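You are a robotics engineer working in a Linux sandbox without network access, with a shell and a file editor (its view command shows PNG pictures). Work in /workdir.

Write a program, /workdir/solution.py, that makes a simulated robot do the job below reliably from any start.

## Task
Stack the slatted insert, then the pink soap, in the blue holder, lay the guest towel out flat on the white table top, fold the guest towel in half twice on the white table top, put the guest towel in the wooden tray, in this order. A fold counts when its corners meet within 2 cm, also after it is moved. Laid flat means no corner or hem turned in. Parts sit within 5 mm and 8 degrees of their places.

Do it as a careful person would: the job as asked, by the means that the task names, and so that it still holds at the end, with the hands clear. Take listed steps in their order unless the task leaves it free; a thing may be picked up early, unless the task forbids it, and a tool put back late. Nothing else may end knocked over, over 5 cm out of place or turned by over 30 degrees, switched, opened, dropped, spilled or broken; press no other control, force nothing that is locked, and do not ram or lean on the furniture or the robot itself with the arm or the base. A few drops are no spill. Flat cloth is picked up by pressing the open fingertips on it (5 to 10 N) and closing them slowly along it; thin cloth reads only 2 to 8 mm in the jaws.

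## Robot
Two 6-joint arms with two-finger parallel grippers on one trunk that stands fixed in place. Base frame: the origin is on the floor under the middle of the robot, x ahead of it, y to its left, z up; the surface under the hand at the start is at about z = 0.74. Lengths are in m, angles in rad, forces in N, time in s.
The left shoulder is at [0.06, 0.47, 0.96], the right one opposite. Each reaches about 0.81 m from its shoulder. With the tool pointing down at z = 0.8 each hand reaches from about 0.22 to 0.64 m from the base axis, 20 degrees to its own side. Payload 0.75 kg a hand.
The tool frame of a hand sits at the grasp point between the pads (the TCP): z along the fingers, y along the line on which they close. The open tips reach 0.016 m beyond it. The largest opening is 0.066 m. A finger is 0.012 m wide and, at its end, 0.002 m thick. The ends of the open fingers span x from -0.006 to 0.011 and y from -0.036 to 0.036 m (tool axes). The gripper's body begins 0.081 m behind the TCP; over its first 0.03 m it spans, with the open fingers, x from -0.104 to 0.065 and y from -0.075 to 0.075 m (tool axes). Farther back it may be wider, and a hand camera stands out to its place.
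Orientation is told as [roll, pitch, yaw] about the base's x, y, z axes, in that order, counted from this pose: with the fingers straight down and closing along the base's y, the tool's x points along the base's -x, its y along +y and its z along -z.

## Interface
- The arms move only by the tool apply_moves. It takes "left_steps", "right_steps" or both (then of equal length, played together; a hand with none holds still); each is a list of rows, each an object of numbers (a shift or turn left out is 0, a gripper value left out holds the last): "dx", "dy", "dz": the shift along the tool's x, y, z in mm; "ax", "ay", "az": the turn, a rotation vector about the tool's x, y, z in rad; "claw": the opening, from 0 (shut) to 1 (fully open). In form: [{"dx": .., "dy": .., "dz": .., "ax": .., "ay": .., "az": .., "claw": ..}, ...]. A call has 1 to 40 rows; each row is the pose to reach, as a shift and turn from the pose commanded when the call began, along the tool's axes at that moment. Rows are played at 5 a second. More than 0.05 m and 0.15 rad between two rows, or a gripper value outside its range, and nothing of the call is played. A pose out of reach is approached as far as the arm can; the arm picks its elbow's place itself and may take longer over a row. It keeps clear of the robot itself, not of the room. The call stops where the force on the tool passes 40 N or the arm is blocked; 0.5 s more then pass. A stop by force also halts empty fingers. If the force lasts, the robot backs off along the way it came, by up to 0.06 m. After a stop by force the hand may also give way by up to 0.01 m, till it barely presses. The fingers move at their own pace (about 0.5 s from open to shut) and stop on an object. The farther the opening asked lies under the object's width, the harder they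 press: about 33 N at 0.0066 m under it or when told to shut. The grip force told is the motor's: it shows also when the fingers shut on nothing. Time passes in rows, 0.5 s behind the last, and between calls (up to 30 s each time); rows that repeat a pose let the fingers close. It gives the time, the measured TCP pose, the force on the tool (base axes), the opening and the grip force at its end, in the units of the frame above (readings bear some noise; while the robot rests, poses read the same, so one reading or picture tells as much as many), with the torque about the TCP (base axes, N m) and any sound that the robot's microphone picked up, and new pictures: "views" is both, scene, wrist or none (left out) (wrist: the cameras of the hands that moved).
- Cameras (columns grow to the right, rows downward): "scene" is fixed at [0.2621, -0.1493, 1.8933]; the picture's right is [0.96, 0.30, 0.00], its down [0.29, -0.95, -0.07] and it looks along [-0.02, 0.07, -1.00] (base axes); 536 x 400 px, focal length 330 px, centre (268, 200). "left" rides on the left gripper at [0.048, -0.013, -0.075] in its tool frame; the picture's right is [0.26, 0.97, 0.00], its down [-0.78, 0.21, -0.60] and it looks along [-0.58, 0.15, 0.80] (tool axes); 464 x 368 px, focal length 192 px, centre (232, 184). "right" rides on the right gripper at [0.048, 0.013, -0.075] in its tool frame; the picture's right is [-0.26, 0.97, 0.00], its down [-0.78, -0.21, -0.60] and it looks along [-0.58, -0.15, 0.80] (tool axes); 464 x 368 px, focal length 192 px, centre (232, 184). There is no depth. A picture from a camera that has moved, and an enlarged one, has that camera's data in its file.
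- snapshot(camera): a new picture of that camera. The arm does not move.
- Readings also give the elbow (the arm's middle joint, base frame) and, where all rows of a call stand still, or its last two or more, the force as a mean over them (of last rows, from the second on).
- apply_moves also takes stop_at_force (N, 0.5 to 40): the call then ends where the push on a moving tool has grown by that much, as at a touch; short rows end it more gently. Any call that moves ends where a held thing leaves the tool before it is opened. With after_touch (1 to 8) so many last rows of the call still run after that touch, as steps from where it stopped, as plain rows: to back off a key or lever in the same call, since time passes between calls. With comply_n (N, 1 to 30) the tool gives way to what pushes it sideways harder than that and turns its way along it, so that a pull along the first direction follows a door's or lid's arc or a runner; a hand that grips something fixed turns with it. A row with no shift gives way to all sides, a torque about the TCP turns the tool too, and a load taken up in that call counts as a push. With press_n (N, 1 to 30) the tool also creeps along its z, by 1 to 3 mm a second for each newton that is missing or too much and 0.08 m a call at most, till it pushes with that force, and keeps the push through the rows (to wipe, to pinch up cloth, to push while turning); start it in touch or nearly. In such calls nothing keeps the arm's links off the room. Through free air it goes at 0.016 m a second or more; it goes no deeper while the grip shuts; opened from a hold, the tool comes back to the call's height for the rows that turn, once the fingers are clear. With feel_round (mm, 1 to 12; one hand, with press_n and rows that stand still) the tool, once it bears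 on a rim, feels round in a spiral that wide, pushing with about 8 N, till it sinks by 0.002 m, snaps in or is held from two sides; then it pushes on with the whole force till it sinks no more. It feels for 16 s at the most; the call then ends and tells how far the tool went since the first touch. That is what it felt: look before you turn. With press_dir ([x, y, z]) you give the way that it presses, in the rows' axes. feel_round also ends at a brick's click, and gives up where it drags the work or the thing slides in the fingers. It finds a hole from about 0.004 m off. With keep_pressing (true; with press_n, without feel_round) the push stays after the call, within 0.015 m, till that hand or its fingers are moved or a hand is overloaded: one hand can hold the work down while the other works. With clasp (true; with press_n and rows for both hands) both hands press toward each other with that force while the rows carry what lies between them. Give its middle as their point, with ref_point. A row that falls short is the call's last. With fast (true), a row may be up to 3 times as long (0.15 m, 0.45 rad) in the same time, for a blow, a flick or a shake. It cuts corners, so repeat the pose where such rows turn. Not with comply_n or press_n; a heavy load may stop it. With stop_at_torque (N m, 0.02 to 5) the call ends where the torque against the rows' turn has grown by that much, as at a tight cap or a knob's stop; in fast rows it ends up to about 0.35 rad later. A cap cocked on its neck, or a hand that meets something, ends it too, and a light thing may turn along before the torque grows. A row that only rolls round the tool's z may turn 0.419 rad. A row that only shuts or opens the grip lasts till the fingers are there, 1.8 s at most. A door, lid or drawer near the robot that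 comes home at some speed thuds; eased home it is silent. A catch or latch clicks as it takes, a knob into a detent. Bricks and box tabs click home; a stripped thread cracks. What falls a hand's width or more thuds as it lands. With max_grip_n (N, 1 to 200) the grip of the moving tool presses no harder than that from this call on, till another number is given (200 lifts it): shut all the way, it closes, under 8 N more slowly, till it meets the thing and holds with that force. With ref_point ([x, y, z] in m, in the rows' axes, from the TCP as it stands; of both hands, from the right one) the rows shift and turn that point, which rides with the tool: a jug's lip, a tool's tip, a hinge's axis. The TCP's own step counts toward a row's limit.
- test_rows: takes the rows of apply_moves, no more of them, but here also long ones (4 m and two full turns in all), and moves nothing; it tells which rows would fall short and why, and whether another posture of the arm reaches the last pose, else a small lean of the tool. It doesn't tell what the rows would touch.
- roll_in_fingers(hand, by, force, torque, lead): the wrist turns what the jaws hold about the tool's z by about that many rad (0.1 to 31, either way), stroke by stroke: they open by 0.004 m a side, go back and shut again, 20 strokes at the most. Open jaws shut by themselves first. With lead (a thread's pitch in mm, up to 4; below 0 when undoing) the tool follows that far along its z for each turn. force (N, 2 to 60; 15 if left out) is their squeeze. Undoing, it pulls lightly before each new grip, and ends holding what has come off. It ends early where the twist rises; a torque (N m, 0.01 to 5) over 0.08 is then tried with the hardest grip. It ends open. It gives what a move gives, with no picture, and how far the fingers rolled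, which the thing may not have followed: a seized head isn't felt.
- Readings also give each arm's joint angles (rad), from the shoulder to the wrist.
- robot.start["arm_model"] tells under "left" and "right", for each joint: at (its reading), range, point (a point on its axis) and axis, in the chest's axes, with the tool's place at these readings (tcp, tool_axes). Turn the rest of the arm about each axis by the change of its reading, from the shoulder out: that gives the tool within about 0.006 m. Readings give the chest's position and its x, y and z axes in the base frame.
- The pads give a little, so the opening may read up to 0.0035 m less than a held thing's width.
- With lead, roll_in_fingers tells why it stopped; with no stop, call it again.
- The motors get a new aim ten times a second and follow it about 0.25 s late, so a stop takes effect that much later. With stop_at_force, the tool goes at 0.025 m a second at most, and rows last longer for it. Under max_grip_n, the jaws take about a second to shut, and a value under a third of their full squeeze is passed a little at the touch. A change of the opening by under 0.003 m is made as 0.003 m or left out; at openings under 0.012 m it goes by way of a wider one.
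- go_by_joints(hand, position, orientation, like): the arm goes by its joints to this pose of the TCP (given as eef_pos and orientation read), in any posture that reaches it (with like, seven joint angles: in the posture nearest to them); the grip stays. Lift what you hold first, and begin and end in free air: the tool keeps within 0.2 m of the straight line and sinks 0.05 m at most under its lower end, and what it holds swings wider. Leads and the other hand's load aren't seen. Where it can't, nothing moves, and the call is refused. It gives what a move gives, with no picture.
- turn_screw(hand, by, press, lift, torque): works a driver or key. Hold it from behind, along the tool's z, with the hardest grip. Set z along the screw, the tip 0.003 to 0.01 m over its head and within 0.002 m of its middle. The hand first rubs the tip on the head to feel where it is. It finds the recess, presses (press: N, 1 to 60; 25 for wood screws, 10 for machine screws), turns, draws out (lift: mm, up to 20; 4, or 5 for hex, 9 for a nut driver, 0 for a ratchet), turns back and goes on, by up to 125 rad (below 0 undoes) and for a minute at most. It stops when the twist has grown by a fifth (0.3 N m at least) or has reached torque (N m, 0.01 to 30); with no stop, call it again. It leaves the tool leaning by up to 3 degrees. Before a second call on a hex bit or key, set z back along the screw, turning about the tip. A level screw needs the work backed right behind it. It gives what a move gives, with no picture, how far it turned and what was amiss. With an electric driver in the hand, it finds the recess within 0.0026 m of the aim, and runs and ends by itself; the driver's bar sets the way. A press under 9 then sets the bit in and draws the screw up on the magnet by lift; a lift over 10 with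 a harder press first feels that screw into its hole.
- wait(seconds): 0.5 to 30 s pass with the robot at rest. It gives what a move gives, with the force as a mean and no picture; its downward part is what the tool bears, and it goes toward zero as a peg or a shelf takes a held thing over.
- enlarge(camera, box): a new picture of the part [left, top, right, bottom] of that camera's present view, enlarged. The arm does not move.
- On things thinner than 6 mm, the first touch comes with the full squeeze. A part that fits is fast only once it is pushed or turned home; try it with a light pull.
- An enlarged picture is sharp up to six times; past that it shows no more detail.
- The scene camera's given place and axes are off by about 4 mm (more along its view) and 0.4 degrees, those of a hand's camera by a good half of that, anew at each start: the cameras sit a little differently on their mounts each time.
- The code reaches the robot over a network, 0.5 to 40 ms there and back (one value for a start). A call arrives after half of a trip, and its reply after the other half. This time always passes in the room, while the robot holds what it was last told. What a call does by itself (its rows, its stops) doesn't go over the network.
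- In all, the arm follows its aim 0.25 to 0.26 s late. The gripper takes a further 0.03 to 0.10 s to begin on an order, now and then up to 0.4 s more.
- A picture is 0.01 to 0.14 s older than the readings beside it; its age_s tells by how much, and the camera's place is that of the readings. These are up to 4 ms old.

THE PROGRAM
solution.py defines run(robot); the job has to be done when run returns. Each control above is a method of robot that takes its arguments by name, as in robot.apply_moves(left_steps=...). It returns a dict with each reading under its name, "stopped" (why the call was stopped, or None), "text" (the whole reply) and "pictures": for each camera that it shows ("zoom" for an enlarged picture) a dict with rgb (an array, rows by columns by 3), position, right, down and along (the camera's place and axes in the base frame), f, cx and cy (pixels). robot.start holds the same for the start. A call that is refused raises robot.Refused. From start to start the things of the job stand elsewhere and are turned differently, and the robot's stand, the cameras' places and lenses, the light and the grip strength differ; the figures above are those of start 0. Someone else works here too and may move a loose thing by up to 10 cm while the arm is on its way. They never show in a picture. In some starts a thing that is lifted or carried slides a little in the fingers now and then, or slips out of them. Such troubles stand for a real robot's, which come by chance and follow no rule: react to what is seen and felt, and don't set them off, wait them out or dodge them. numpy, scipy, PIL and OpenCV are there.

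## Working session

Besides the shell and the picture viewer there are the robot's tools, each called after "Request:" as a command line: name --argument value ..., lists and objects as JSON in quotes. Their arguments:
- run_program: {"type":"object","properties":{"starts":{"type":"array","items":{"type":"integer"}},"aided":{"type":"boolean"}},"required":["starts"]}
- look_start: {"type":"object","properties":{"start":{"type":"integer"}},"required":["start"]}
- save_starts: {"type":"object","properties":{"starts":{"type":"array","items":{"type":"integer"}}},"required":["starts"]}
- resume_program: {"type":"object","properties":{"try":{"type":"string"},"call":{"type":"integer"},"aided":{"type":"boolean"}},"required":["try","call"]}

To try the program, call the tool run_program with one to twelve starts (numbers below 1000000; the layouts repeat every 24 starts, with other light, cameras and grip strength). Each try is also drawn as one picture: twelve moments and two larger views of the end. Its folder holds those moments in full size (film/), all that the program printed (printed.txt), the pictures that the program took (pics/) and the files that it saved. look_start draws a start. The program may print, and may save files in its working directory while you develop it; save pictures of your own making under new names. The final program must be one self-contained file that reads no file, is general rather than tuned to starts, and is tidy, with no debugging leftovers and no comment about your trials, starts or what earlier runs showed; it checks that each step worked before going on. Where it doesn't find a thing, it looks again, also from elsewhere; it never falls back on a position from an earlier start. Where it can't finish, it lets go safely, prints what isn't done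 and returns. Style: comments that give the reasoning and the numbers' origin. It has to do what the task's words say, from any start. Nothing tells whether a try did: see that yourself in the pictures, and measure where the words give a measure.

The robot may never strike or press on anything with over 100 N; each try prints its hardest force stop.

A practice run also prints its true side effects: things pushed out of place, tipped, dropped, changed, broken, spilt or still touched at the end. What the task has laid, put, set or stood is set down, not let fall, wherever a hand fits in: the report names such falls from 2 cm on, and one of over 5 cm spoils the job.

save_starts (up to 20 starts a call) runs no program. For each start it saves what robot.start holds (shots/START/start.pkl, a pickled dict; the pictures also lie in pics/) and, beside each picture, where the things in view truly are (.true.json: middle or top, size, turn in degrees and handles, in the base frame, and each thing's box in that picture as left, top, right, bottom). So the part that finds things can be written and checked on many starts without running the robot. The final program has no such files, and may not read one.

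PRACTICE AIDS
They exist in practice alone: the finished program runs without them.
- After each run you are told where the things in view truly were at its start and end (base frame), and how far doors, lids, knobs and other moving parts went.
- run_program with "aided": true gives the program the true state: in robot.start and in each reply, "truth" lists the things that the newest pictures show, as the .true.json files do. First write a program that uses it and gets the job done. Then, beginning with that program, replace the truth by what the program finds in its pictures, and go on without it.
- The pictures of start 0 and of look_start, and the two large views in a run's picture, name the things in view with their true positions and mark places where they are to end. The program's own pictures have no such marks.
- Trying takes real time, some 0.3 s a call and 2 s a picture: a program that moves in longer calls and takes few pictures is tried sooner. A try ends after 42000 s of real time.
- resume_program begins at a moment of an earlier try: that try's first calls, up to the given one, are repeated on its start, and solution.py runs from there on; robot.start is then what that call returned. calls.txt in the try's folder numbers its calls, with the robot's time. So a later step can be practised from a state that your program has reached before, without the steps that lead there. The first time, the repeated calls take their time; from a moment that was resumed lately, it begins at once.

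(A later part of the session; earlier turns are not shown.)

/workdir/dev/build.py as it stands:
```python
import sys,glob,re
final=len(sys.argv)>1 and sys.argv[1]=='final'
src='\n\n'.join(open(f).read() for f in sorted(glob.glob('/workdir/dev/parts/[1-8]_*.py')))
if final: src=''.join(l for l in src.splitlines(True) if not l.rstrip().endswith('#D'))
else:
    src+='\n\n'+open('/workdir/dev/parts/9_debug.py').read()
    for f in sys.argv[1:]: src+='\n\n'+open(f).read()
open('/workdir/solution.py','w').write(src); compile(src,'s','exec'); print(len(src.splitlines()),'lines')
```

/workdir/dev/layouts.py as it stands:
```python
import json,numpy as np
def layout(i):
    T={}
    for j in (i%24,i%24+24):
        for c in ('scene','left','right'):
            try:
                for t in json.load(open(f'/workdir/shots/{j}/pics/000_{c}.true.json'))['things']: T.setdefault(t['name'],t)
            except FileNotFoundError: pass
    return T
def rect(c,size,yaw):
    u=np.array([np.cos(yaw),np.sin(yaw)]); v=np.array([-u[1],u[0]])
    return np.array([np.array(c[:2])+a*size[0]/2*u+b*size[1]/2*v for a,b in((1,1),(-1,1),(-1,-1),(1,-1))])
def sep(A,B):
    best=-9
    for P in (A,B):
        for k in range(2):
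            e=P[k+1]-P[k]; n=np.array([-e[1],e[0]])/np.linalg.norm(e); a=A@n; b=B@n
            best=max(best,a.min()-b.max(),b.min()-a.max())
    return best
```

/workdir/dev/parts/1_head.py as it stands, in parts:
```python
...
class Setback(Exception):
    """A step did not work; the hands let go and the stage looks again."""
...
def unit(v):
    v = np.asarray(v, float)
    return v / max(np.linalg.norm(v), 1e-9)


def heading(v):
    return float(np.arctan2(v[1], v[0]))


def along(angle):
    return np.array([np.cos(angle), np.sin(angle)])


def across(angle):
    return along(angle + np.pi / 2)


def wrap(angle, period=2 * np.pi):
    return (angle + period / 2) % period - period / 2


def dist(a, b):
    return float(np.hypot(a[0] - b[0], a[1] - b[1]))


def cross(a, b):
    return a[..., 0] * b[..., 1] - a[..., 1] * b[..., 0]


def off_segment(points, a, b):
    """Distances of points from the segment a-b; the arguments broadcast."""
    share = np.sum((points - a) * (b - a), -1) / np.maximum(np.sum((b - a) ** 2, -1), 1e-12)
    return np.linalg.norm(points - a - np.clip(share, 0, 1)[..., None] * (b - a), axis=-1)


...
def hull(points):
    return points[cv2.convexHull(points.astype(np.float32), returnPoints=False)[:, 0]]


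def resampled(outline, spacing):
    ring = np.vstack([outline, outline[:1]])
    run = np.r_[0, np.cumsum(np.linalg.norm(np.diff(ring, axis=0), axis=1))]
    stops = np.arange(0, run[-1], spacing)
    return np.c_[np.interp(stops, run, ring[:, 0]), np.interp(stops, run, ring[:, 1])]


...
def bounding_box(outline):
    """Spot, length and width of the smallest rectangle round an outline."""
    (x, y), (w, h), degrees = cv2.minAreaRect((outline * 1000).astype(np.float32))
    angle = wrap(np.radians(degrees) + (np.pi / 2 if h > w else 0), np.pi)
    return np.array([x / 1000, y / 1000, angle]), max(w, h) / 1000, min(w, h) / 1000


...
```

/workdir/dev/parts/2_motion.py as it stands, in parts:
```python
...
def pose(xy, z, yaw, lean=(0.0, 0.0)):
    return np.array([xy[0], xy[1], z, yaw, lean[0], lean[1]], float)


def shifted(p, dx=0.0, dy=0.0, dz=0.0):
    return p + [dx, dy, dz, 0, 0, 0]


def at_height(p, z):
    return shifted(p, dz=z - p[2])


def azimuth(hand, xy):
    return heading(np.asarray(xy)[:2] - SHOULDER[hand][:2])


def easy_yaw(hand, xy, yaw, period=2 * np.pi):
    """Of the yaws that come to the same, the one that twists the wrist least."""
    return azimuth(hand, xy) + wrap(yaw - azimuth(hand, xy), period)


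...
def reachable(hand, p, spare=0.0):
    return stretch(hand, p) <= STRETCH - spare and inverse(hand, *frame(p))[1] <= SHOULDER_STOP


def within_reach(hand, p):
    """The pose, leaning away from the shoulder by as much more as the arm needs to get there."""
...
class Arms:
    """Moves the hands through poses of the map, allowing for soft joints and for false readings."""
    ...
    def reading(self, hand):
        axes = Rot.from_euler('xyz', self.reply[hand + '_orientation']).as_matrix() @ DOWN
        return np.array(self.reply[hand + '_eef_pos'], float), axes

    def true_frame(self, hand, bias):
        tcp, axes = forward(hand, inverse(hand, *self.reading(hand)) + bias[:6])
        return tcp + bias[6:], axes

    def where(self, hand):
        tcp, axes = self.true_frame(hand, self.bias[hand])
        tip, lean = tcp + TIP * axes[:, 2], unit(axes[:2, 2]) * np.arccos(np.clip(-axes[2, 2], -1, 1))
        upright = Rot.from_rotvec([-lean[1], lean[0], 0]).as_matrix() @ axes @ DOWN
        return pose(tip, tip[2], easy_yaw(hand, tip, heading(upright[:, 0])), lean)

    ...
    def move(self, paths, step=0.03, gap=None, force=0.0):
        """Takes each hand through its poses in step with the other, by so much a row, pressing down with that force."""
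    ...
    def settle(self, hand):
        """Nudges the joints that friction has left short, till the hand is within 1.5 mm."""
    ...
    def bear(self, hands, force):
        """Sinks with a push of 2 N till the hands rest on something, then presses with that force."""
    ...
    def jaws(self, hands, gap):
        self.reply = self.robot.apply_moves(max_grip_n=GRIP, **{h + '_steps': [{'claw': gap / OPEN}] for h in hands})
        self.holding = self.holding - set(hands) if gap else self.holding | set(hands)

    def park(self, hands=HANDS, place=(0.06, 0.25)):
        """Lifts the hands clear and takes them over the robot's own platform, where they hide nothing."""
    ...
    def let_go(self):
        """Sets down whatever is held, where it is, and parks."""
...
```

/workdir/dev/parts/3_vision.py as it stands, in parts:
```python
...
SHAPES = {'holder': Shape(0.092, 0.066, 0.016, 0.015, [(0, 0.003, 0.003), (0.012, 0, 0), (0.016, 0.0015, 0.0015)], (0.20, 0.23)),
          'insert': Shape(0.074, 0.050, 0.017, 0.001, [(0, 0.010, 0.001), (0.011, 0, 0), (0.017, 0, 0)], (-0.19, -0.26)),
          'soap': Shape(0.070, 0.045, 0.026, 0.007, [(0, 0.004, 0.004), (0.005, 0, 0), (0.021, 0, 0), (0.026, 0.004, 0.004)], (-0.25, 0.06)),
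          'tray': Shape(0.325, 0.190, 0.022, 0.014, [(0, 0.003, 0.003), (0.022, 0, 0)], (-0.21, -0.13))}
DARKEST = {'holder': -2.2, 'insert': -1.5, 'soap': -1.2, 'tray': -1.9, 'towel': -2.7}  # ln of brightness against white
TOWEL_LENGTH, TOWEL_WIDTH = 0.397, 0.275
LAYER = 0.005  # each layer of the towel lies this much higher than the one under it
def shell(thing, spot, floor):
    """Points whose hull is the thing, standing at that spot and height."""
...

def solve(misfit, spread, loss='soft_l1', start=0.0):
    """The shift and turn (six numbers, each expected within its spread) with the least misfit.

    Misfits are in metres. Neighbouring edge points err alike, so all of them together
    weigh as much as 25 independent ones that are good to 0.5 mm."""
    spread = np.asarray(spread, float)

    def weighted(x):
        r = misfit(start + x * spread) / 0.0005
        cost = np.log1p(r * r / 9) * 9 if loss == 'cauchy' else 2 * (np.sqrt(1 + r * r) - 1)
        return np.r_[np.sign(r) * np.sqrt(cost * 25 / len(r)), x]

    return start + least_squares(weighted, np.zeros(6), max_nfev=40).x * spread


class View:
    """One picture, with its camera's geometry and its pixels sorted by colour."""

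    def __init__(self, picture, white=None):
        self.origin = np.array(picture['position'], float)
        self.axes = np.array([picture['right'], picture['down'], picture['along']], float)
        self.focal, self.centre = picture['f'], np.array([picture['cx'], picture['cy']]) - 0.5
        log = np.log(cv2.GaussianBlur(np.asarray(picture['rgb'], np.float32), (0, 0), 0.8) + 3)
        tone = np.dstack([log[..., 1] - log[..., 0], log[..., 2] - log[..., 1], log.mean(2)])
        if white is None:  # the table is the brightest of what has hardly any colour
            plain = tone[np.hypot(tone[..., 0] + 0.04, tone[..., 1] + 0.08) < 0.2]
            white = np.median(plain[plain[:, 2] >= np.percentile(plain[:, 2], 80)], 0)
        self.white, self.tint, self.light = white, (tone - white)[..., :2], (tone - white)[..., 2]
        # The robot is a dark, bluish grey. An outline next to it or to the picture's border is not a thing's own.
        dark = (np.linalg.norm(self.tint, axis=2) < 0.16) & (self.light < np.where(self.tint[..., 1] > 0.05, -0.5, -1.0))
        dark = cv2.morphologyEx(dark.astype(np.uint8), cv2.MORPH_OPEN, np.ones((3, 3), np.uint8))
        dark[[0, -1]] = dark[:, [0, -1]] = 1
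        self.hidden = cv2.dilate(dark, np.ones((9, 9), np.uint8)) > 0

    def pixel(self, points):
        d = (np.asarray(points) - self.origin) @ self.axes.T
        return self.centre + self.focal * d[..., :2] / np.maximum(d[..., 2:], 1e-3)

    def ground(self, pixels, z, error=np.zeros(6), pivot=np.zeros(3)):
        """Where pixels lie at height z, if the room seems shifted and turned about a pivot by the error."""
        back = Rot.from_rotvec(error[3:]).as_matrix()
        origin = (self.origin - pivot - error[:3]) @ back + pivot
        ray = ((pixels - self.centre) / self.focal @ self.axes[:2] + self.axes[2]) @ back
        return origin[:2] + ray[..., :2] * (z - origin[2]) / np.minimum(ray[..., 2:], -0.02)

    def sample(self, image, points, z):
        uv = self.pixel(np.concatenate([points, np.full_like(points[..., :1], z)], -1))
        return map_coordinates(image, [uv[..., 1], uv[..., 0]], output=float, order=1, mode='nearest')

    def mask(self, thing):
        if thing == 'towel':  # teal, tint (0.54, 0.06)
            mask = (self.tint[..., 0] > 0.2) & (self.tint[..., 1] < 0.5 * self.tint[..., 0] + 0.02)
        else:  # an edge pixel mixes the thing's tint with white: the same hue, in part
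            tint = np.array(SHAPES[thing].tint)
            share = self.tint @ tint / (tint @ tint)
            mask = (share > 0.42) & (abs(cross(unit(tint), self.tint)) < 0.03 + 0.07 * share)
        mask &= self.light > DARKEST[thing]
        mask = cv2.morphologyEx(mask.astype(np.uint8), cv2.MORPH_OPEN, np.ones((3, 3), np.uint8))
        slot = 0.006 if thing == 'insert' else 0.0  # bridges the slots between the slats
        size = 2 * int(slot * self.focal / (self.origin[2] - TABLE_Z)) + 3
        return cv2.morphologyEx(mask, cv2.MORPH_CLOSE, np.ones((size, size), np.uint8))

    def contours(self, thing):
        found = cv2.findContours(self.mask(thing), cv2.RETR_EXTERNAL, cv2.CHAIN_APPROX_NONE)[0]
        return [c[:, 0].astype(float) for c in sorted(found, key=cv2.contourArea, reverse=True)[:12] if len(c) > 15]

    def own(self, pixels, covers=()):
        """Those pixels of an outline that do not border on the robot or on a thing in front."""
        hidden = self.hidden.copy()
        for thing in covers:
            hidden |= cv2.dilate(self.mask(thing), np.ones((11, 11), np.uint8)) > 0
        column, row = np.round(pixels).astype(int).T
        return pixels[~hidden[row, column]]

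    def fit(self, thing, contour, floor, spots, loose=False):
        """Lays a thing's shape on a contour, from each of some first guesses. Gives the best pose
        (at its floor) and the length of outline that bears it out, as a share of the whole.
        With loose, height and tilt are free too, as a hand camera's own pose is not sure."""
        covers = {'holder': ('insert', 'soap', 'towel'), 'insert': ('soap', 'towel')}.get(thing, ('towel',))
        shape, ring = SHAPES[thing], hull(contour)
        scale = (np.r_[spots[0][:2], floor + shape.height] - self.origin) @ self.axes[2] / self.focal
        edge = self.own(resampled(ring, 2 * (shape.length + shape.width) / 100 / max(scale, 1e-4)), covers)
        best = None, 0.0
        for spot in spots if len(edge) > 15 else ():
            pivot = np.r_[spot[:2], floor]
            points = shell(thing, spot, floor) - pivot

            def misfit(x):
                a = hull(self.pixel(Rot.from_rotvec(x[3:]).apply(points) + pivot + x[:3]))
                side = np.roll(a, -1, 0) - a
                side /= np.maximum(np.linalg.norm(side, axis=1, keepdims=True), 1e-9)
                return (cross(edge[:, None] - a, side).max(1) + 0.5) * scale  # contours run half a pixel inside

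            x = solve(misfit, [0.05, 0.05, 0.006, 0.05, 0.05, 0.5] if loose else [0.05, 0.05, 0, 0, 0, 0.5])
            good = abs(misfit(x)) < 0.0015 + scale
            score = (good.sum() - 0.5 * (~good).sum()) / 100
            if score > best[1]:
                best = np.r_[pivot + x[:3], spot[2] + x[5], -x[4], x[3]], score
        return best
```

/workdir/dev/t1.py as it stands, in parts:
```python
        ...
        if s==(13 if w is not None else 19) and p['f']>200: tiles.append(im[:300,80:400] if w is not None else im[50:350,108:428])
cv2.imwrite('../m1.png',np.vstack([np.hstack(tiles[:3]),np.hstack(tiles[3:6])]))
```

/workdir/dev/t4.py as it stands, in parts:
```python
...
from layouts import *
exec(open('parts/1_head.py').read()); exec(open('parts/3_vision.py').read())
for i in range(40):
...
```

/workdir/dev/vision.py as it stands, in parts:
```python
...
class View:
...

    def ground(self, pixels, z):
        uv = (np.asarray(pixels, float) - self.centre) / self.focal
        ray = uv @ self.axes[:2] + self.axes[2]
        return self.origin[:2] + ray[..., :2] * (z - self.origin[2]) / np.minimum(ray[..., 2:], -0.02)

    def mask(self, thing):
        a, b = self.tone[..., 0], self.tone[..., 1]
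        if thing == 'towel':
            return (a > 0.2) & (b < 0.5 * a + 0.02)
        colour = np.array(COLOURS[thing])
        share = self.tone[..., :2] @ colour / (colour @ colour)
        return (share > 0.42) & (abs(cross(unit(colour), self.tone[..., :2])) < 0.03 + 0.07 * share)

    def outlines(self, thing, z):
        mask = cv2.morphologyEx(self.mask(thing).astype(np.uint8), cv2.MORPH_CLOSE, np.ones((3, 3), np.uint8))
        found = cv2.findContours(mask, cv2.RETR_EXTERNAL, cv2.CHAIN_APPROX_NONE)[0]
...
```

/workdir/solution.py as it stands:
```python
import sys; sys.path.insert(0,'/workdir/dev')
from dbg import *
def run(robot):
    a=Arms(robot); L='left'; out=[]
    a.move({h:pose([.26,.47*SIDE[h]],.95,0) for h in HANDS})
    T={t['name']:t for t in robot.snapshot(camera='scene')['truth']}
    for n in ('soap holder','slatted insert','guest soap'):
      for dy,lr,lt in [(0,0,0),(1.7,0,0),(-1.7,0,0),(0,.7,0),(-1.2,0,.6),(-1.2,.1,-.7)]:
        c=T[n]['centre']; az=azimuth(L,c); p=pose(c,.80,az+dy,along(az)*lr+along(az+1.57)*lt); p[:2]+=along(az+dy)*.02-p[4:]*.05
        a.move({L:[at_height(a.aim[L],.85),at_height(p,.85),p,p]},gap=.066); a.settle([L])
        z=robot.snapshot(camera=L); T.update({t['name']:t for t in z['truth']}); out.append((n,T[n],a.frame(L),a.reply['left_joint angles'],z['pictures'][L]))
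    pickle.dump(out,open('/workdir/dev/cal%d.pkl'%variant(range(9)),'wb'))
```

```bash
cd /workdir/dev && python3 - <<'E'
s=open('parts/3_vision.py').read()
a=s.index('def solve('); b=s.index('class View')
s=s[:a]+'''def solve(misfit, doubt, noise):
    """The numbers with the least misfit, given that they lie about zero with the covariance doubt;
    and their covariance afterwards. Neighbouring edge points err alike, so all of them together weigh
    as much as 25 independent ones; those that are off by many times the noise count less and less."""
    root = np.linalg.cholesky(doubt)

    def weighted(x, width):
        r = misfit(root @ x) / noise
        return np.r_[np.sign(r) * width * np.sqrt(np.log1p((r / width) ** 2) * 25 / len(r)), x]

    x = np.zeros(len(doubt))
    for width in (20, 2):  # first with all points in play, then with those that agree
        result = least_squares(weighted, x, args=(width,), max_nfev=25, ftol=1e-4)
        x = result.x
    return root @ x, root @ np.linalg.inv(result.jac.T @ result.jac) @ root.T


'''+s[b:]
a=s.index('    def ground('); b=s.index('    def sample')
s=s[:a]+'''    def ground(self, pixels, z):
        ray = (pixels - self.centre) / self.focal @ self.axes[:2] + self.axes[2]
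        return self.origin[:2] + ray[..., :2] * (z - self.origin[2]) / np.minimum(ray[..., 2:], -0.02)

    def grain(self, xy):
        """The size of a pixel on the table."""
        return max((np.r_[xy[:2], TABLE_Z + 0.015] - self.origin) @ self.axes[2], 0.03) / self.focal

    def carried(self, old, new):
        """The same picture, had the hand that bears the camera been at the new frame instead of the old."""
        view, turn = copy(self), new[1] @ old[1].T
        view.origin, view.axes = new[0] + turn @ (self.origin - old[0]), self.axes @ turn.T
        return view

'''+s[b:]
a=s.index('    def sample'); b=s.index('    def mask')
s=s[:a]+'''    def sample(self, image, points, z=TABLE_Z):
        """An image's values at points of the table; NaN where they are out of view."""
        uv = self.pixel(np.concatenate([points, np.full_like(points[..., :1], z)], -1))
        return map_coordinates(image, [uv[..., 1], uv[..., 0]], output=float, order=1, cval=np.nan)

'''+s[b:]
s=s.replace("(self.origin[2] - TABLE_Z)) + 3","(self.origin[2] - TABLE_Z)) + 3")
a=s.index('    def contours')
s=s[:a]+'''    def contours(self, thing):
        """Outlines of the patches in a thing's colour, largest first. The two woods are so alike
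        that single pixels do not tell them apart; the median hue of a whole patch does."""
        mask, found = self.mask(thing), []
        patches = cv2.findContours(mask, cv2.RETR_EXTERNAL, cv2.CHAIN_APPROX_NONE)[0]
        for contour in sorted(patches, key=len, reverse=True)[:20]:
            inside = cv2.drawContours(np.zeros_like(mask), [contour], 0, 1, -1) & mask > 0
            tint = np.median(self.tint[inside], 0)
            if len(contour) > 15 and thing in ('towel', max(SHAPES, key=lambda name: unit(SHAPES[name].tint) @ tint)):
                found.append(contour[:, 0].astype(float))
        return found

    def own(self, pixels, covers=()):
        """Which pixels of an outline do not border on the robot or on a thing in front."""
        hidden = self.hidden.copy()
        for thing in covers:
            hidden |= cv2.dilate(self.mask(thing), np.ones((9, 9), np.uint8)) > 0
        column, row = np.round(pixels).astype(int).T
        return ~hidden[row, column]

    def edge(self, thing, near):
        """Pixels on the outline of a rigid thing near that place, spaced at a hundredth of its girth."""
        shape = SHAPES[thing]
        pieces = [c for c in self.contours(thing)
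                  if dist(self.ground(c.mean(0), TABLE_Z + 0.015), near) < shape.length / 2 + 0.025]
        if not pieces:
            return np.zeros((0, 2))
        ring = resampled(hull(np.vstack(pieces)), (shape.length + shape.width) / 50 / self.grain(near))
        slack = np.linalg.norm(ring[:, None] - np.vstack(pieces), axis=2).min(1)  # large where the hull spans a gap
        return ring[self.own(ring, COVERS[thing]) & (slack < 2 + 0.004 / self.grain(near))]

    def misfit(self, points, edge):
        """How far pixels of an edge lie outside the outline of some points, in metres."""
        ring = hull(self.pixel(points))
        sides = np.roll(ring, -1, 0) - ring
        sides /= np.maximum(np.linalg.norm(sides, axis=1, keepdims=True), 1e-9)
        return (cross(edge[:, None] - ring, sides).max(1) + 0.5) * self.grain(points.mean(0))  # contours run inside

    def fit(self, thing, near, floor):
        """The spot of a thing near that place, and the share of its girth that bears it out."""
        edge, best = self.edge(thing, near), (None, 0.0)
        if len(edge) < 20:
            return best
        guess = bounding_box(self.ground(edge, floor + SHAPES[thing].height / 2))[0]
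        for spot in (guess, guess + [0, 0, np.pi / 2]):
            def misfit(change):
                return self.misfit(shell(thing, spot + change, floor), edge)

            change = solve(misfit, np.diag([0.05, 0.05, 0.5]) ** 2, 0.0005 + self.grain(near) / 2)[0]
            good = abs(misfit(change)) < 0.002 + self.grain(near)
            score = (good.sum() - 0.5 * (~good).sum()) / 100
            if score > best[1]:
                best = spot + change, score
        return best


class Eyes:
    """Finds things for the map, and ties the hands to it."""

    def __init__(self, arms):
        self.arms, self.robot, self.white, self.whole = arms, arms.robot, {}, {}
        arms.park()
        view = self.view()
        xs, ys = np.arange(0.1, 0.85, 0.01), np.arange(-0.4, 0.9, 0.01)
        self.grid = np.dstack(np.meshgrid(xs, ys, indexing='ij'))
        # The table stands square to the robot. Floor and wall are darker than its top by 0.35 or more.
        light = view.sample(view.light, self.grid)
        self.near_edge = xs[np.argmax(np.mean(light[:, ys < 0.4] > -0.45, axis=1) > 0.3)]
        drop = np.median(np.nan_to_num(light[xs > 0.3, :-2] - light[xs > 0.3, 2:]), axis=0) * (ys[2:] > 0.3)
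        self.left_edge = ys[np.argmax(drop)] if drop.max() > 0.15 else ys[-1]

    def view(self, camera='scene', centre=None, half=0.0):
        """A new picture; with a centre, an enlarged one of the table that far round it."""
        if centre is None:
            picture = self.robot.snapshot(camera=camera)['pictures'][camera]
        else:
            whole = self.whole[camera]
            middle, size = whole.pixel(np.r_[centre[:2], TABLE_Z + 0.015]), np.array(whole.light.shape[::-1])
            reach = max(half / whole.grain(centre), 30)  # six times is as sharp as it gets
            box = np.r_[np.clip(middle - reach, 0, size - 30), np.clip(middle + reach, 30, size)]
            picture = self.robot.enlarge(camera=camera, box=[int(b) for b in box])['pictures']['zoom']
        view = View(picture, self.white.get(camera))
        self.white[camera] = view.white
        if camera in HANDS:
            view = view.carried(self.arms.reading(camera), self.arms.true_frame(camera, self.arms.bias[camera]))
        if centre is None:
            self.whole[camera] = view
        return view

    def outlooks(self):
        """Cameras to look with: the scene's with the arms out of the way in two manners, then the hands' from high up."""
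        for place in ((0.06, 0.25), (0.27, 0.47)):
            self.arms.park(place=place)
            yield 'scene'
        for hand, y in ((LEFT, 0.42), (LEFT, 0.15), (RIGHT, -0.1), (RIGHT, -0.4)):
            self.arms.park()
            self.arms.move({hand: pose([0.36, y], 1.05, 0)})
            yield hand

    def survey(self, camera, things):
        """The spots of those things that a camera shows, each taken from an enlarged picture."""
        whole, places, best = self.view(camera), [], {}
        for thing in things:
            for contour in whole.contours(thing):
                spot, length, _ = bounding_box(whole.ground(contour, TABLE_Z + 0.015))
                on_table = self.near_edge < spot[0] < 0.9 and -0.7 < spot[1] < self.left_edge
                if on_table and 0.4 < length / SHAPES[thing].length < 1.7 and all(dist(spot, p) > 0.02 for p in places):
                    places.append(spot)
                    close = self.view(camera, spot, SHAPES[thing].length / 2 + 0.05)
                    for name in things:  # from the bottom of the stack up, so that each one's floor is known
                        seen, score = close.fit(name, spot, floor_under(name, spot, {n: b[0] for n, b in best.items()}))
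                        if score > best.get(name, (None, 0.4))[1]:
                            best[name] = seen, score
        check(camera, best)  #D
        return {name: spot for name, (spot, _) in best.items()}

    def find(self, needed, things=('holder', 'insert', 'soap')):
        spots = {}
        for camera in self.outlooks():
            spots = {**self.survey(camera, things), **spots}
            if all(name in spots for name in needed):
                return spots
        raise Setback('cannot find the ' + ' and the '.join(name for name in needed if name not in spots))

    def clutter(self):
        """Points that the last scene picture does not show as bare table."""
        view = self.whole['scene']
        bare = (view.sample(view.light, self.grid) > -0.6) & (view.sample(np.linalg.norm(view.tint, axis=2), self.grid) < 0.12)
        return self.grid[~bare | (self.grid[..., 1] > self.left_edge)]

    def tie(self, hand, view, misfit, noise):
        """Corrects an arm's bias till its camera sees an outline where the map has it (a Kalman step)."""
        arms, bias = self.arms, self.arms.bias[hand]
        old = arms.true_frame(hand, bias)
        change, arms.doubt[hand] = solve(lambda x: misfit(view.carried(old, arms.true_frame(hand, bias + x))),
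                                         arms.doubt[hand] + np.diag(BIAS_DRIFT ** 2), noise)
        before = arms.where(hand)  #D
        arms.bias[hand] = bias + change
        log('  tie', hand[0], mm(arms.where(hand) - before), 'rest', mm(np.percentile(abs(misfit(view.carried(old, arms.true_frame(hand, bias + change)))), [50, 90])))  #D

    def tie_to_thing(self, hand, thing, spot, floor=TABLE_Z):
        view = self.view(hand)
        seen, score = view.fit(thing, spot, floor)
        log('  sees', thing, seen is not None and mm(seen - spot), round(score, 2))  #D
        # Cameras and readings together err by up to 2.5 cm and 0.2 rad; more than that is the thing's own move.
        if score < 0.2 or dist(seen, spot) > 0.03 or abs(wrap(seen[2] - spot[2], np.pi)) > 0.3:
            raise Setback(f'the {thing} is not where it was')
        points, edge = shell(thing, spot, floor), view.edge(thing, seen)
        self.tie(hand, view, lambda v: v.misfit(points, edge), 0.0005 + view.grain(spot) / 2)
'''
s=s.replace('''TOWEL_LENGTH, TOWEL_WIDTH =''','''COVERS = {'holder': ('insert', 'soap', 'towel'), 'insert': ('soap', 'holder', 'towel'), 'soap': ('towel',), 'tray': ('towel',)}
SEAT = {'insert': TABLE_Z + 0.006, 'soap': TABLE_Z + 0.023}  # the holder's floor, and the top of the insert on it
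TOWEL_LENGTH, TOWEL_WIDTH =''')
s=s.replace('''def solve(''','''def floor_under(thing, spot, spots):
    """The height at which a thing stands: that of its seat if it is over the holder."""
    return SEAT[thing] if thing in SEAT and 'holder' in spots and dist(spot, spots['holder']) < 0.04 else TABLE_Z


def solve(''')
open('parts/3_vision.py','w').write(s)
E
cat > parts/4_stack.py <<'E'
# ------------------------------------------------------------------ holder, insert and soap

def mismatch(a, b):
    """Distance and angle between two spots of things that look the same when turned end for end."""
    return dist(a, b), abs(wrap(a[2] - b[2], np.pi))


def grasp_pose(thing, spot, floor):
    """Upright, closing across the short side. The holder is as wide as the open jaws, so it is taken by its wall."""
    wall = 0.031 if thing == 'holder' else 0.0
    above = 0.006 if floor == TABLE_Z or thing == 'soap' else 0.011  # in the holder the tips must stay over its rim
    return pose(spot[:2] + across(spot[2]) * wall, floor + above + 0.002 * (thing == 'holder'),
                easy_yaw(LEFT, spot, spot[2], np.pi))


def pushing_pose(holder, way):
    """Pose and opening with which both fingertips meet the holder at once, 22 mm to each side of the line of push.
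    The fingers widen upwards, so they lean by 0.35 rad to stay off the soap."""
    ring = resampled(hull(shell('holder', np.r_[0, 0, holder[2]], 0)[:, :2]), 0.001)
    rear = ring[ring @ along(way) < 0]
    right, left = (rear[np.argmin(abs(rear @ across(way) - side))] for side in (-0.022, 0.022))
    yaw = easy_yaw(LEFT, holder, heading(left - right) - np.pi / 2)
    return pose(holder[:2] + (left + right) / 2 - along(yaw) * 0.004, TABLE_Z + 0.008, yaw, along(yaw) * 0.35), dist(left, right)


class Stack:
    """Builds the stack with the left hand, which must stand upright to seat a part. Where the holder is too far
    for that, or in the towel's way, it is borrowed: set down elsewhere while empty, and pushed home afterwards."""

    def __init__(self, arms, eyes, towel):
        self.arms, self.eyes, self.towel = arms, eyes, towel
        self.home = None  # where the holder stood before it was borrowed
        self.grid = eyes.grid[::2, ::2].reshape(-1, 2)

    @staticmethod
    def beyond(xy):
        """How far a place lies outside the reach of the upright left hand, with 15 mm to spare for its bias."""
        return np.linalg.norm(xy[..., :2] - SHOULDER[LEFT][:2], axis=-1) - (STRETCH - 0.015)

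    def crowding(self, thing, spot, starts, ends):
        """By how much a thing would come too near to others on each of some straight ways."""
        radius = np.hypot(*SHAPES[thing][:2]) / 2
        clutter = self.eyes.clutter()
        clutter = clutter[np.linalg.norm(clutter - spot[:2], axis=1) > radius + 0.02]  # its top is seen displaced
        return np.array([max(radius + 0.015 - off_segment(clutter, a, b).min(), 0) for a, b in zip(starts, ends)])

    def free_spot(self, thing, spot, sliding):
        """The nearest free place in reach; to slide there, the way must be free too."""
        places = self.grid[self.beyond(self.grid) < -0.015]
        cost = np.linalg.norm(places - spot[:2], axis=1) + 20 * self.crowding(thing, spot, places, places)
        if sliding:
            cost += 5 * self.crowding(thing, spot, [spot[:2]] * len(places), places)
        return np.r_[places[np.argmin(cost)], spot[2]]

    def berth(self, holder):
        """The place to stack at: in reach, free, out of the towel's way, and with room behind it to push the holder home."""
        places = self.grid[(self.beyond(self.grid) < 0) & (self.grid[:, 1] < self.eyes.left_edge - 0.07)]
        places = np.array([p for p in places if not self.towel.needs(p) and
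                           reachable(LEFT, pushing_pose(np.r_[p, self.home[2]], heading(self.home[:2] - p))[0])])
        crowding = self.crowding('holder', holder, places, places)
        return np.r_[places[np.argmin(np.linalg.norm(places - self.home[:2], axis=1) + 10 * crowding)], self.home[2]]

    def hover(self, hand, p, thing, spot, floor=TABLE_Z, gap=OPEN):
        """Comes in over a pose, higher than the crumpled towel, and ties the hand to the thing under it."""
        arms = self.arms
        arms.move({hand: [at_height(arms.aim[hand], max(arms.aim[hand][2], 0.86)), at_height(p, 0.86),
                          at_height(shifted(p, *along(p[3]) * 0.02 - p[4:] * 0.05), floor + 0.065)]}, gap=gap)
        self.eyes.tie_to_thing(hand, thing, spot, floor)

    def slide(self, thing, spot, goal, top):
        """Draws a thing over the table with two fingertips on its top, which a leaning hand can do from afar."""
        arms, hand = self.arms, min(HANDS, key=lambda h: max(dist(SHOULDER[h], spot), dist(SHOULDER[h], goal)))
        yaw = azimuth(hand, spot)
        start, end = (within_reach(hand, pose(s, top, yaw, along(yaw) * 0.2)) for s in (spot, goal))
        log('slide', thing, hand, start, end)  #D
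        self.hover(hand, start, thing, spot)
        arms.move({hand: [shifted(start, dz=0.035), shifted(start, dz=0.012)]}, step=0.006, gap=0.025)
        arms.bear([hand], 2.0)
        arms.move({hand: at_height(end, arms.aim[hand][2])}, step=0.008, force=2.0)
        arms.move({hand: shifted(arms.aim[hand], dz=0.03)}, step=0.01)

    def carry(self, thing, spots, goal, seat=None):
        """Lifts a thing just clear of the others, so that a slip is no fall, and sets it down at a spot or in its seat."""
        arms, spot = self.arms, spots[thing].copy()
        floor = floor_under(thing, spot, spots)
        spot[2] = azimuth(LEFT, spot) + np.pi / 2 + wrap(spot[2] - azimuth(LEFT, spot) - np.pi / 2, np.pi)  # near wall
        grasp = grasp_pose(thing, spot, floor)
        log('carry', thing, spot, goal)  #D
        self.hover(LEFT, grasp, thing, spot, floor)
        arms.move({LEFT: shifted(grasp, dz=0.028)}, step=0.01, gap=0.025 if thing == 'holder' else OPEN)
        arms.settle(LEFT)
        arms.move({LEFT: grasp}, step=0.005)
        arms.settle(LEFT)
        arms.jaws([LEFT], 0.0)
        width, taken_at = arms.gap(LEFT), arms.where(LEFT)[2]
        log('  gap', width, 'z', mm(taken_at - floor), arms.reply['left_contact_force'])  #D
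        if abs(width - (0.005 if thing == 'holder' else SHAPES[thing].width)) > 0.004:
            raise Setback(f'the jaws did not close on the {thing}')
        turn = wrap(goal[2] - spot[2], np.pi)
        place = at_height(grasp_pose(thing, np.r_[goal[:2], spot[2] + turn], floor), taken_at - floor + (seat or TABLE_Z))
        if thing == 'holder':
            place[3] = grasp[3] + turn
        heap = self.eyes.whole['scene'].sample(self.eyes.whole['scene'].mask('towel'), np.linspace(spot[:2], goal[:2]))
        height = taken_at - floor + TABLE_Z + (0.09 if np.nansum(heap) > 2 else 0.04)
        arms.move({LEFT: at_height(grasp, height)}, step=0.01)
        if seat:  # what is held hides the table under it, so the holder is sighted from beside it
            aside = across(place[3]) * np.copysign(0.085, across(place[3]) @ (SHOULDER[LEFT][:2] - goal[:2]))
            arms.move({LEFT: at_height(shifted(place, *aside + along(place[3]) * 0.01), height)}, step=0.02)
            self.eyes.tie_to_thing(LEFT, 'holder', goal)
        arms.move({LEFT: at_height(place, height)}, step=0.02)
        arms.move({LEFT: shifted(place, dz=0.014)}, step=0.005)
        arms.settle(LEFT)
        if seat:
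            held, score = self.eyes.view(LEFT).fit(thing, place, seat + arms.where(LEFT)[2] - place[2])
            log('  held', held is not None and mm(np.r_[held[:2] - arms.where(LEFT)[:2], wrap(held[2] - arms.where(LEFT)[3], np.pi)]), round(score, 2))  #D
        arms.move({LEFT: shifted(place, dz=0.002)}, step=0.004)
        arms.bear([LEFT], 0.0)
        log('  down', mm(arms.where(LEFT) - place), arms.gap(LEFT))  #D
        arms.jaws([LEFT], width + (0.006 if thing == 'insert' else 0.014))  # the holder's walls leave little room
        arms.move({LEFT: shifted(arms.aim[LEFT], dz=0.04)}, step=0.008)

    def seat(self, part):
        """Takes the next step towards seating a part. True once it is seen to sit."""
        spots = self.eyes.find(['holder', part])
        holder = spots['holder']
        offset, angle = mismatch(spots[part], holder)
        if offset < 0.003 and angle < 0.09:  # the task's 5 mm and 8 degrees, less what a picture may be off
            return True
        thing, goal = part, holder
        if offset > 0.04 and (self.beyond(holder) > 0.01 or self.towel.needs(holder, slack=0.01)):
            self.home = holder if self.home is None else self.home
            thing, goal = 'holder', self.berth(holder)
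            for other in {part, 'soap'} & set(spots):
                if dist(spots[other], goal) < 0.095:
                    thing, goal = other, self.free_spot(other, spots[other], False)
        if thing == 'holder' and part == 'soap':  # the insert in it leaves no room for a finger, but takes it along
            self.slide(thing, holder, goal, SEAT['soap'])
        elif self.beyond(spots[thing]) > (0.02 if offset < 0.04 else 0.01):
            top = SEAT['insert'] if thing == 'holder' else TABLE_Z + SHAPES[thing].height
            self.slide(thing, spots[thing], self.free_spot(thing, spots[thing], True), top)
        else:
            self.carry(thing, spots, goal, SEAT[part] if goal is holder else None)
        return False

    def bring_home(self):
        """Pushes a borrowed holder back. True once it is seen well inside the 5 cm and 30 degrees that are allowed."""
        if self.home is None:
            return True
        arms, holder = self.arms, self.eyes.find(['holder'])['holder']
        offset, angle = mismatch(holder, self.home)
        if offset < 0.035 and angle < 0.4:
            self.home = None
            return True
        way = heading(self.home - holder)
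        touch, gap = pushing_pose(holder, way)
        start = shifted(touch, *along(way) * -0.015)
        log('push', holder, self.home, start, gap)  #D
        self.hover(LEFT, start, 'holder', holder, gap=gap)
        arms.move({LEFT: [at_height(shifted(start, *-start[4:] * 0.05), TABLE_Z + 0.06), start]}, step=0.006)
        arms.settle(LEFT)
        arms.move({LEFT: shifted(touch, *along(way) * (offset - 0.015))}, step=0.006)
        arms.move({LEFT: shifted(arms.aim[LEFT], *along(way) * -0.03, 0.02)}, step=0.008)
        return False
E
cat > parts/5_towel.py <<'E'
class Towel:
    def __init__(self, arms, eyes):
        self.arms, self.eyes = arms, eyes
        tray = eyes.find(['tray'], ['tray'])['tray']
        self.right = shell('tray', tray, 0)[:, 1].max()
        self.middle, self.near = max(self.right + 0.235, 0.0), max(0.255, eyes.near_edge + 0.012)
        log('zone', self.right, self.middle, self.near, eyes.left_edge)  #D

    def needs(self, xy, slack=0.0):
        """Whether a holder at that place would be in the way."""
        reach = 0.055 - slack
        return xy[0] - reach < (self.near + 0.30 if xy[1] - reach < self.middle + 0.25 else 0.51)
E
cat > parts/6_main.py <<'E'
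def persist(arms, step, tries):
    """Repeats a step till it sees its work done."""
    for _ in range(tries):
        try:
            if step():
                return True
        except (Setback, arms.robot.Refused) as setback:
            print('Setback:', setback)
            log('SETBACK', setback)  #D
            arms.let_go()
    return False


def run(robot):
    robot = spy(robot)  #D
    arms = Arms(robot)
    eyes = Eyes(arms)
    towel = Towel(arms, eyes)
    stack = Stack(arms, eyes, towel)
    print(persist(arms, lambda: stack.seat('insert'), 8) and persist(arms, lambda: stack.seat('soap'), 8) and not report() and persist(arms, stack.bring_home, 4))
    report()
E
cat > parts/9_debug.py <<'E'
import pickle as _pk
np.set_printoptions(precision=3, suppress=True, linewidth=200)
_T, _S = {}, {'t': 0, 'n': 0}
_N = {'holder': 'soap holder', 'insert': 'slatted insert', 'soap': 'guest soap', 'tray': 'wooden tray'}
def mm(v): return (np.asarray(v) * 1000).round().astype(int).tolist()
def log(*a):
    with open('log.txt', 'a') as f: print('%d/%.0f' % (_S['n'], _S['t']), *[round(float(x), 3) if isinstance(x, float) else x for x in a], file=f)
class spy:
    def __init__(s, r): s.r = r; s.start = r.start; s.Refused = r.Refused
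    def __getattr__(s, k):
        def f(**a):
            z = getattr(s.r, k)(**a); _S['n'] += 1; _S['t'] = z.get('time_s', _S['t']); _T.update({t['name']: t for t in z.get('truth') or []})
            for c, p in (z.get('pictures') or {}).items():
                q = {k: v for k, v in p.items() if k != 'rgb'}; q['png'] = cv2.imencode('.jpg', np.asarray(p['rgb'])[..., ::-1], [1, 95])[1]; q['truth'] = z.get('truth')
                with open('pics.pkl', 'ab') as o: _pk.dump((_S['n'], a.get('camera', c), c == 'zoom', q), o)
            return z
        return f
def true(n):
    t = _T.get(_N[n]); return None if t is None else np.r_[t['centre'][:2], np.radians(t['yaw']) + (np.pi / 2 if n == 'tray' else 0)]
def check(camera, best):
    log('survey', camera, *['%s %s %.2f%s' % (n[0], mm(s), sc, '' if true(n) is None else ' e%s' % mm(np.r_[s[:2] - true(n)[:2], wrap(s[2] - true(n)[2], np.pi)])) for n, (s, sc) in best.items()])
def report():
    if true('holder') is not None:
        print('t%.0f' % _S['t'], *['%s %s z%.3f' % (n, mm(mismatch(true(n), true('holder'))), _T[_N[n]]['centre'][2]) for n in ('insert', 'soap') if true(n) is not None])
E
python3 build.py; cat > t5.py <<'E'
import pickle,time
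from layouts import *
exec(open('../solution.py').read())
log=print
class R:
    Refused=ValueError
    def __init__(s,i): s.start=pickle.load(open(f'../shots/{i}/start.pkl','rb'))
    def wait(s,**k): return s.start
    apply_moves=snapshot=wait
    def enlarge(s,camera,box):
        p=dict(s.start['pictures'][camera]); k=400/max(box[2]-box[0],box[3]-box[1]); p['rgb']=cv2.resize(p['rgb'][box[1]:box[3],box[0]:box[2]],None,fx=k,fy=k,interpolation=cv2.INTER_CUBIC)
        p['f']*=k; p['cx']=(p['cx']-box[0])*k; p['cy']=(p['cy']-box[1])*k; return {'pictures':{'zoom':p}}
for i in (1,15,18,21):
    t=time.time(); a=Arms(R(i)); e=Eyes(a); tw=Towel(a,e); s=Stack(a,e,tw)
    try: s.seat('insert')
    except Setback as x: print(x)
    print(time.time()-t)
E
python3 t5.py
```

```text
824 lines
survey scene t [479, -324, -445] 0.99
zone -0.17305120951223488 0.06194879048776511 0.255 0.6800000000000009
survey scene i [486, 53, 1038] 0.97 s [546, 279, -300] 0.96
survey scene i [486, 53, 1038] 0.97 s [546, 279, -300] 0.96
survey left
survey left
survey right
survey right
cannot find the holder
0.5714461803436279
survey scene t [502, -187, 212] 0.88
zone -0.06252909797737395 0.17247090202262605 0.255 0.690000000000001
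survey scene i [506, 560, 1265] 0.99 s [569, 78, -698] 0.95
survey scene i [506, 560, 1265] 0.99 s [569, 78, -698] 0.95
survey left i [515, 533, 1228] 0.65
survey left i [515, 533, 1228] 0.65
survey right
survey right
cannot find the holder
0.636756420135498
survey scene t [546, -336, -162] 0.94
zone -0.21852626975697306 0.016473730243026924 0.2819999999999999 0.6200000000000009
survey scene i [554, 464, 909] 1.01 s [582, 297, -31] 0.92
survey scene i [554, 464, 909] 1.01 s [582, 297, -31] 0.92
survey left i [535, 473, 1008] 0.89 s [581, 311, 65] 0.89
survey left i [535, 473, 1008] 0.89 s [581, 311, 65] 0.89
survey right
survey right
cannot find the holder
0.6547455787658691
survey scene t [535, -297, -47] 0.90
zone -0.1951443959662434 0.0398556040337566 0.255 0.6800000000000009
survey scene i [622, 383, 802] 1.00 s [581, 196, -522] 0.95
survey scene i [622, 383, 802] 1.00 s [581, 196, -522] 0.95
survey left i [618, 390, 806] 0.91
survey left i [618, 390, 806] 0.91
survey right
survey right
cannot find the holder
0.608435869216919
```

```bash
cd /workdir/dev && sed -i '/^for i in (1,15/,$d' t5.py && cat > t6.py <<'E'
exec(open('t5.py').read())
T=[]
for i in (1,15,18,21):
    a=Arms(R(i)); e=Eyes(a); w=e.whole['scene']; c=layout(i)['soap holder']['centre']
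    print([len(x) for x in w.contours('holder')], w.mask('holder').sum()); v=e.view('scene',c,.1); ed=v.edge('holder',c); print([len(x) for x in v.contours('holder')],len(ed),v.fit('holder',c,.74))
    im=np.dstack([v.mask('holder')*255,v.mask('towel')*255,v.hidden*255]).astype(np.uint8); T.append(im[:390,:390])
cv2.imwrite('../m1.png',cv2.resize(np.hstack(T),None,fx=.6,fy=.6))
E
python3 t6.py
```

```text
[86] 614
[525] 1 (None, 0.0)
[92] 709
[517] 9 (None, 0.0)
[96] 1021
[488] 1 (None, 0.0)
[87] 762
[494] 10 (None, 0.0)
```

View /workdir/m1.png

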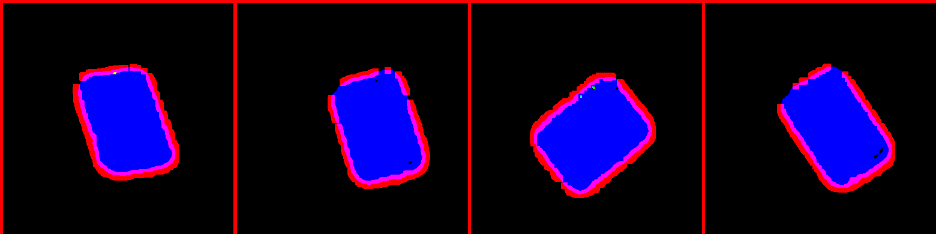

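```bash
cd /workdir/dev && python3 - <<'E'
s=open('parts/3_vision.py').read()
s=s.replace("dark = cv2.morphologyEx(dark.astype(np.uint8), cv2.MORPH_OPEN, np.ones((3, 3), np.uint8))","dark = cv2.morphologyEx(dark.astype(np.uint8), cv2.MORPH_OPEN, np.ones((5, 5), np.uint8))")
open('parts/3_vision.py','w').write(s)
E
python3 build.py
```

```text
824 lines
```

Request:
run_program --starts '[1,21]' --aided true

```text
start 1: the program ran to its end; ended at 250 s after 194 calls; force stops 0; side effects: none; picture: runs/093_start1/film.png
truly, at the start (base frame, m): soap holder middle [0.607, 0.377, 0.748], turned -10.0 degrees; slatted insert middle [0.487, 0.048, 0.748], turned 59.0 degrees; guest soap middle [0.547, 0.273, 0.753], turned -18.0 degrees; guest towel middle [0.348, 0.312, 0.758], its own corners [[0.358, 0.41, 0.743], [0.3, 0.293, 0.743], [0.268, 0.207, 0.756], [0.443, 0.414, 0.743]], 34% lying open; white table top top [0.57, 0.03, 0.74], turned -90.0 degrees; towel tray top [0.477, -0.329, 0.746], turned -116.0 degrees; wooden tray middle [0.477, -0.329, 0.751], turned -116.0 degrees
truly, at the end (base frame, m): soap holder middle [0.607, 0.377, 0.748], turned -10.0 degrees; slatted insert middle [0.609, 0.379, 0.754], turned 169.0 degrees; guest soap middle [0.547, 0.273, 0.753], turned -18.0 degrees; guest towel middle [0.348, 0.312, 0.758], its own corners [[0.358, 0.41, 0.743], [0.3, 0.293, 0.743], [0.268, 0.207, 0.756], [0.443, 0.414, 0.743]], 34% lying open; white table top top [0.57, 0.03, 0.74], turned -90.0 degrees; towel tray top [0.477, -0.329, 0.746], turned -116.0 degrees
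Setback: cannot find the insert
Setback: cannot find the insert
Setback: cannot find the insert
Setback: cannot find the insert
Setback: cannot find the insert
Setback: cannot find the insert
False
t250 insert [3, 17] z0.754 soap [120, 140] z0.753

start 21: the program ran to its end; ended at 233 s after 177 calls; force stops 0; side effects: none; picture: runs/093_start21/film.png
truly, at the start (base frame, m): soap holder middle [0.702, 0.215, 0.748], turned 16.0 degrees; slatted insert middle [0.617, 0.374, 0.748], turned -134.0 degrees; guest soap middle [0.576, 0.187, 0.753], turned 150.0 degrees; guest towel middle [0.367, 0.387, 0.761], its own corners [[0.36, 0.485, 0.743], [0.324, 0.358, 0.743], [0.314, 0.33, 0.786], [0.458, 0.487, 0.743]], 26% lying open; white table top top [0.57, 0.03, 0.74], turned -90.0 degrees; towel tray top [0.53, -0.307, 0.746], turned -93.0 degrees; wooden tray middle [0.53, -0.307, 0.751], turned -93.0 degrees
truly, at the end (base frame, m): soap holder middle [0.578, 0.446, 0.748], turned 14.0 degrees; slatted insert middle [0.577, 0.447, 0.754], turned -167.0 degrees; guest soap middle [0.576, 0.187, 0.753], turned 150.0 degrees; guest towel middle [0.367, 0.387, 0.761], its own corners [[0.36, 0.485, 0.743], [0.324, 0.358, 0.743], [0.314, 0.33, 0.786], [0.458, 0.487, 0.743]], 26% lying open; white table top top [0.57, 0.03, 0.74], turned -90.0 degrees; towel tray top [0.53, -0.307, 0.746], turned -93.0 degrees
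Setback: the move stopped: stopped in row 6 (left hand): the held thing left the tool; the commanded pose is now the measured one
Setback: cannot find the insert
Setback: cannot find the insert
Setback: cannot find the insert
False
t233 insert [1, 17] z0.754 soap [259, 768] z0.753
```

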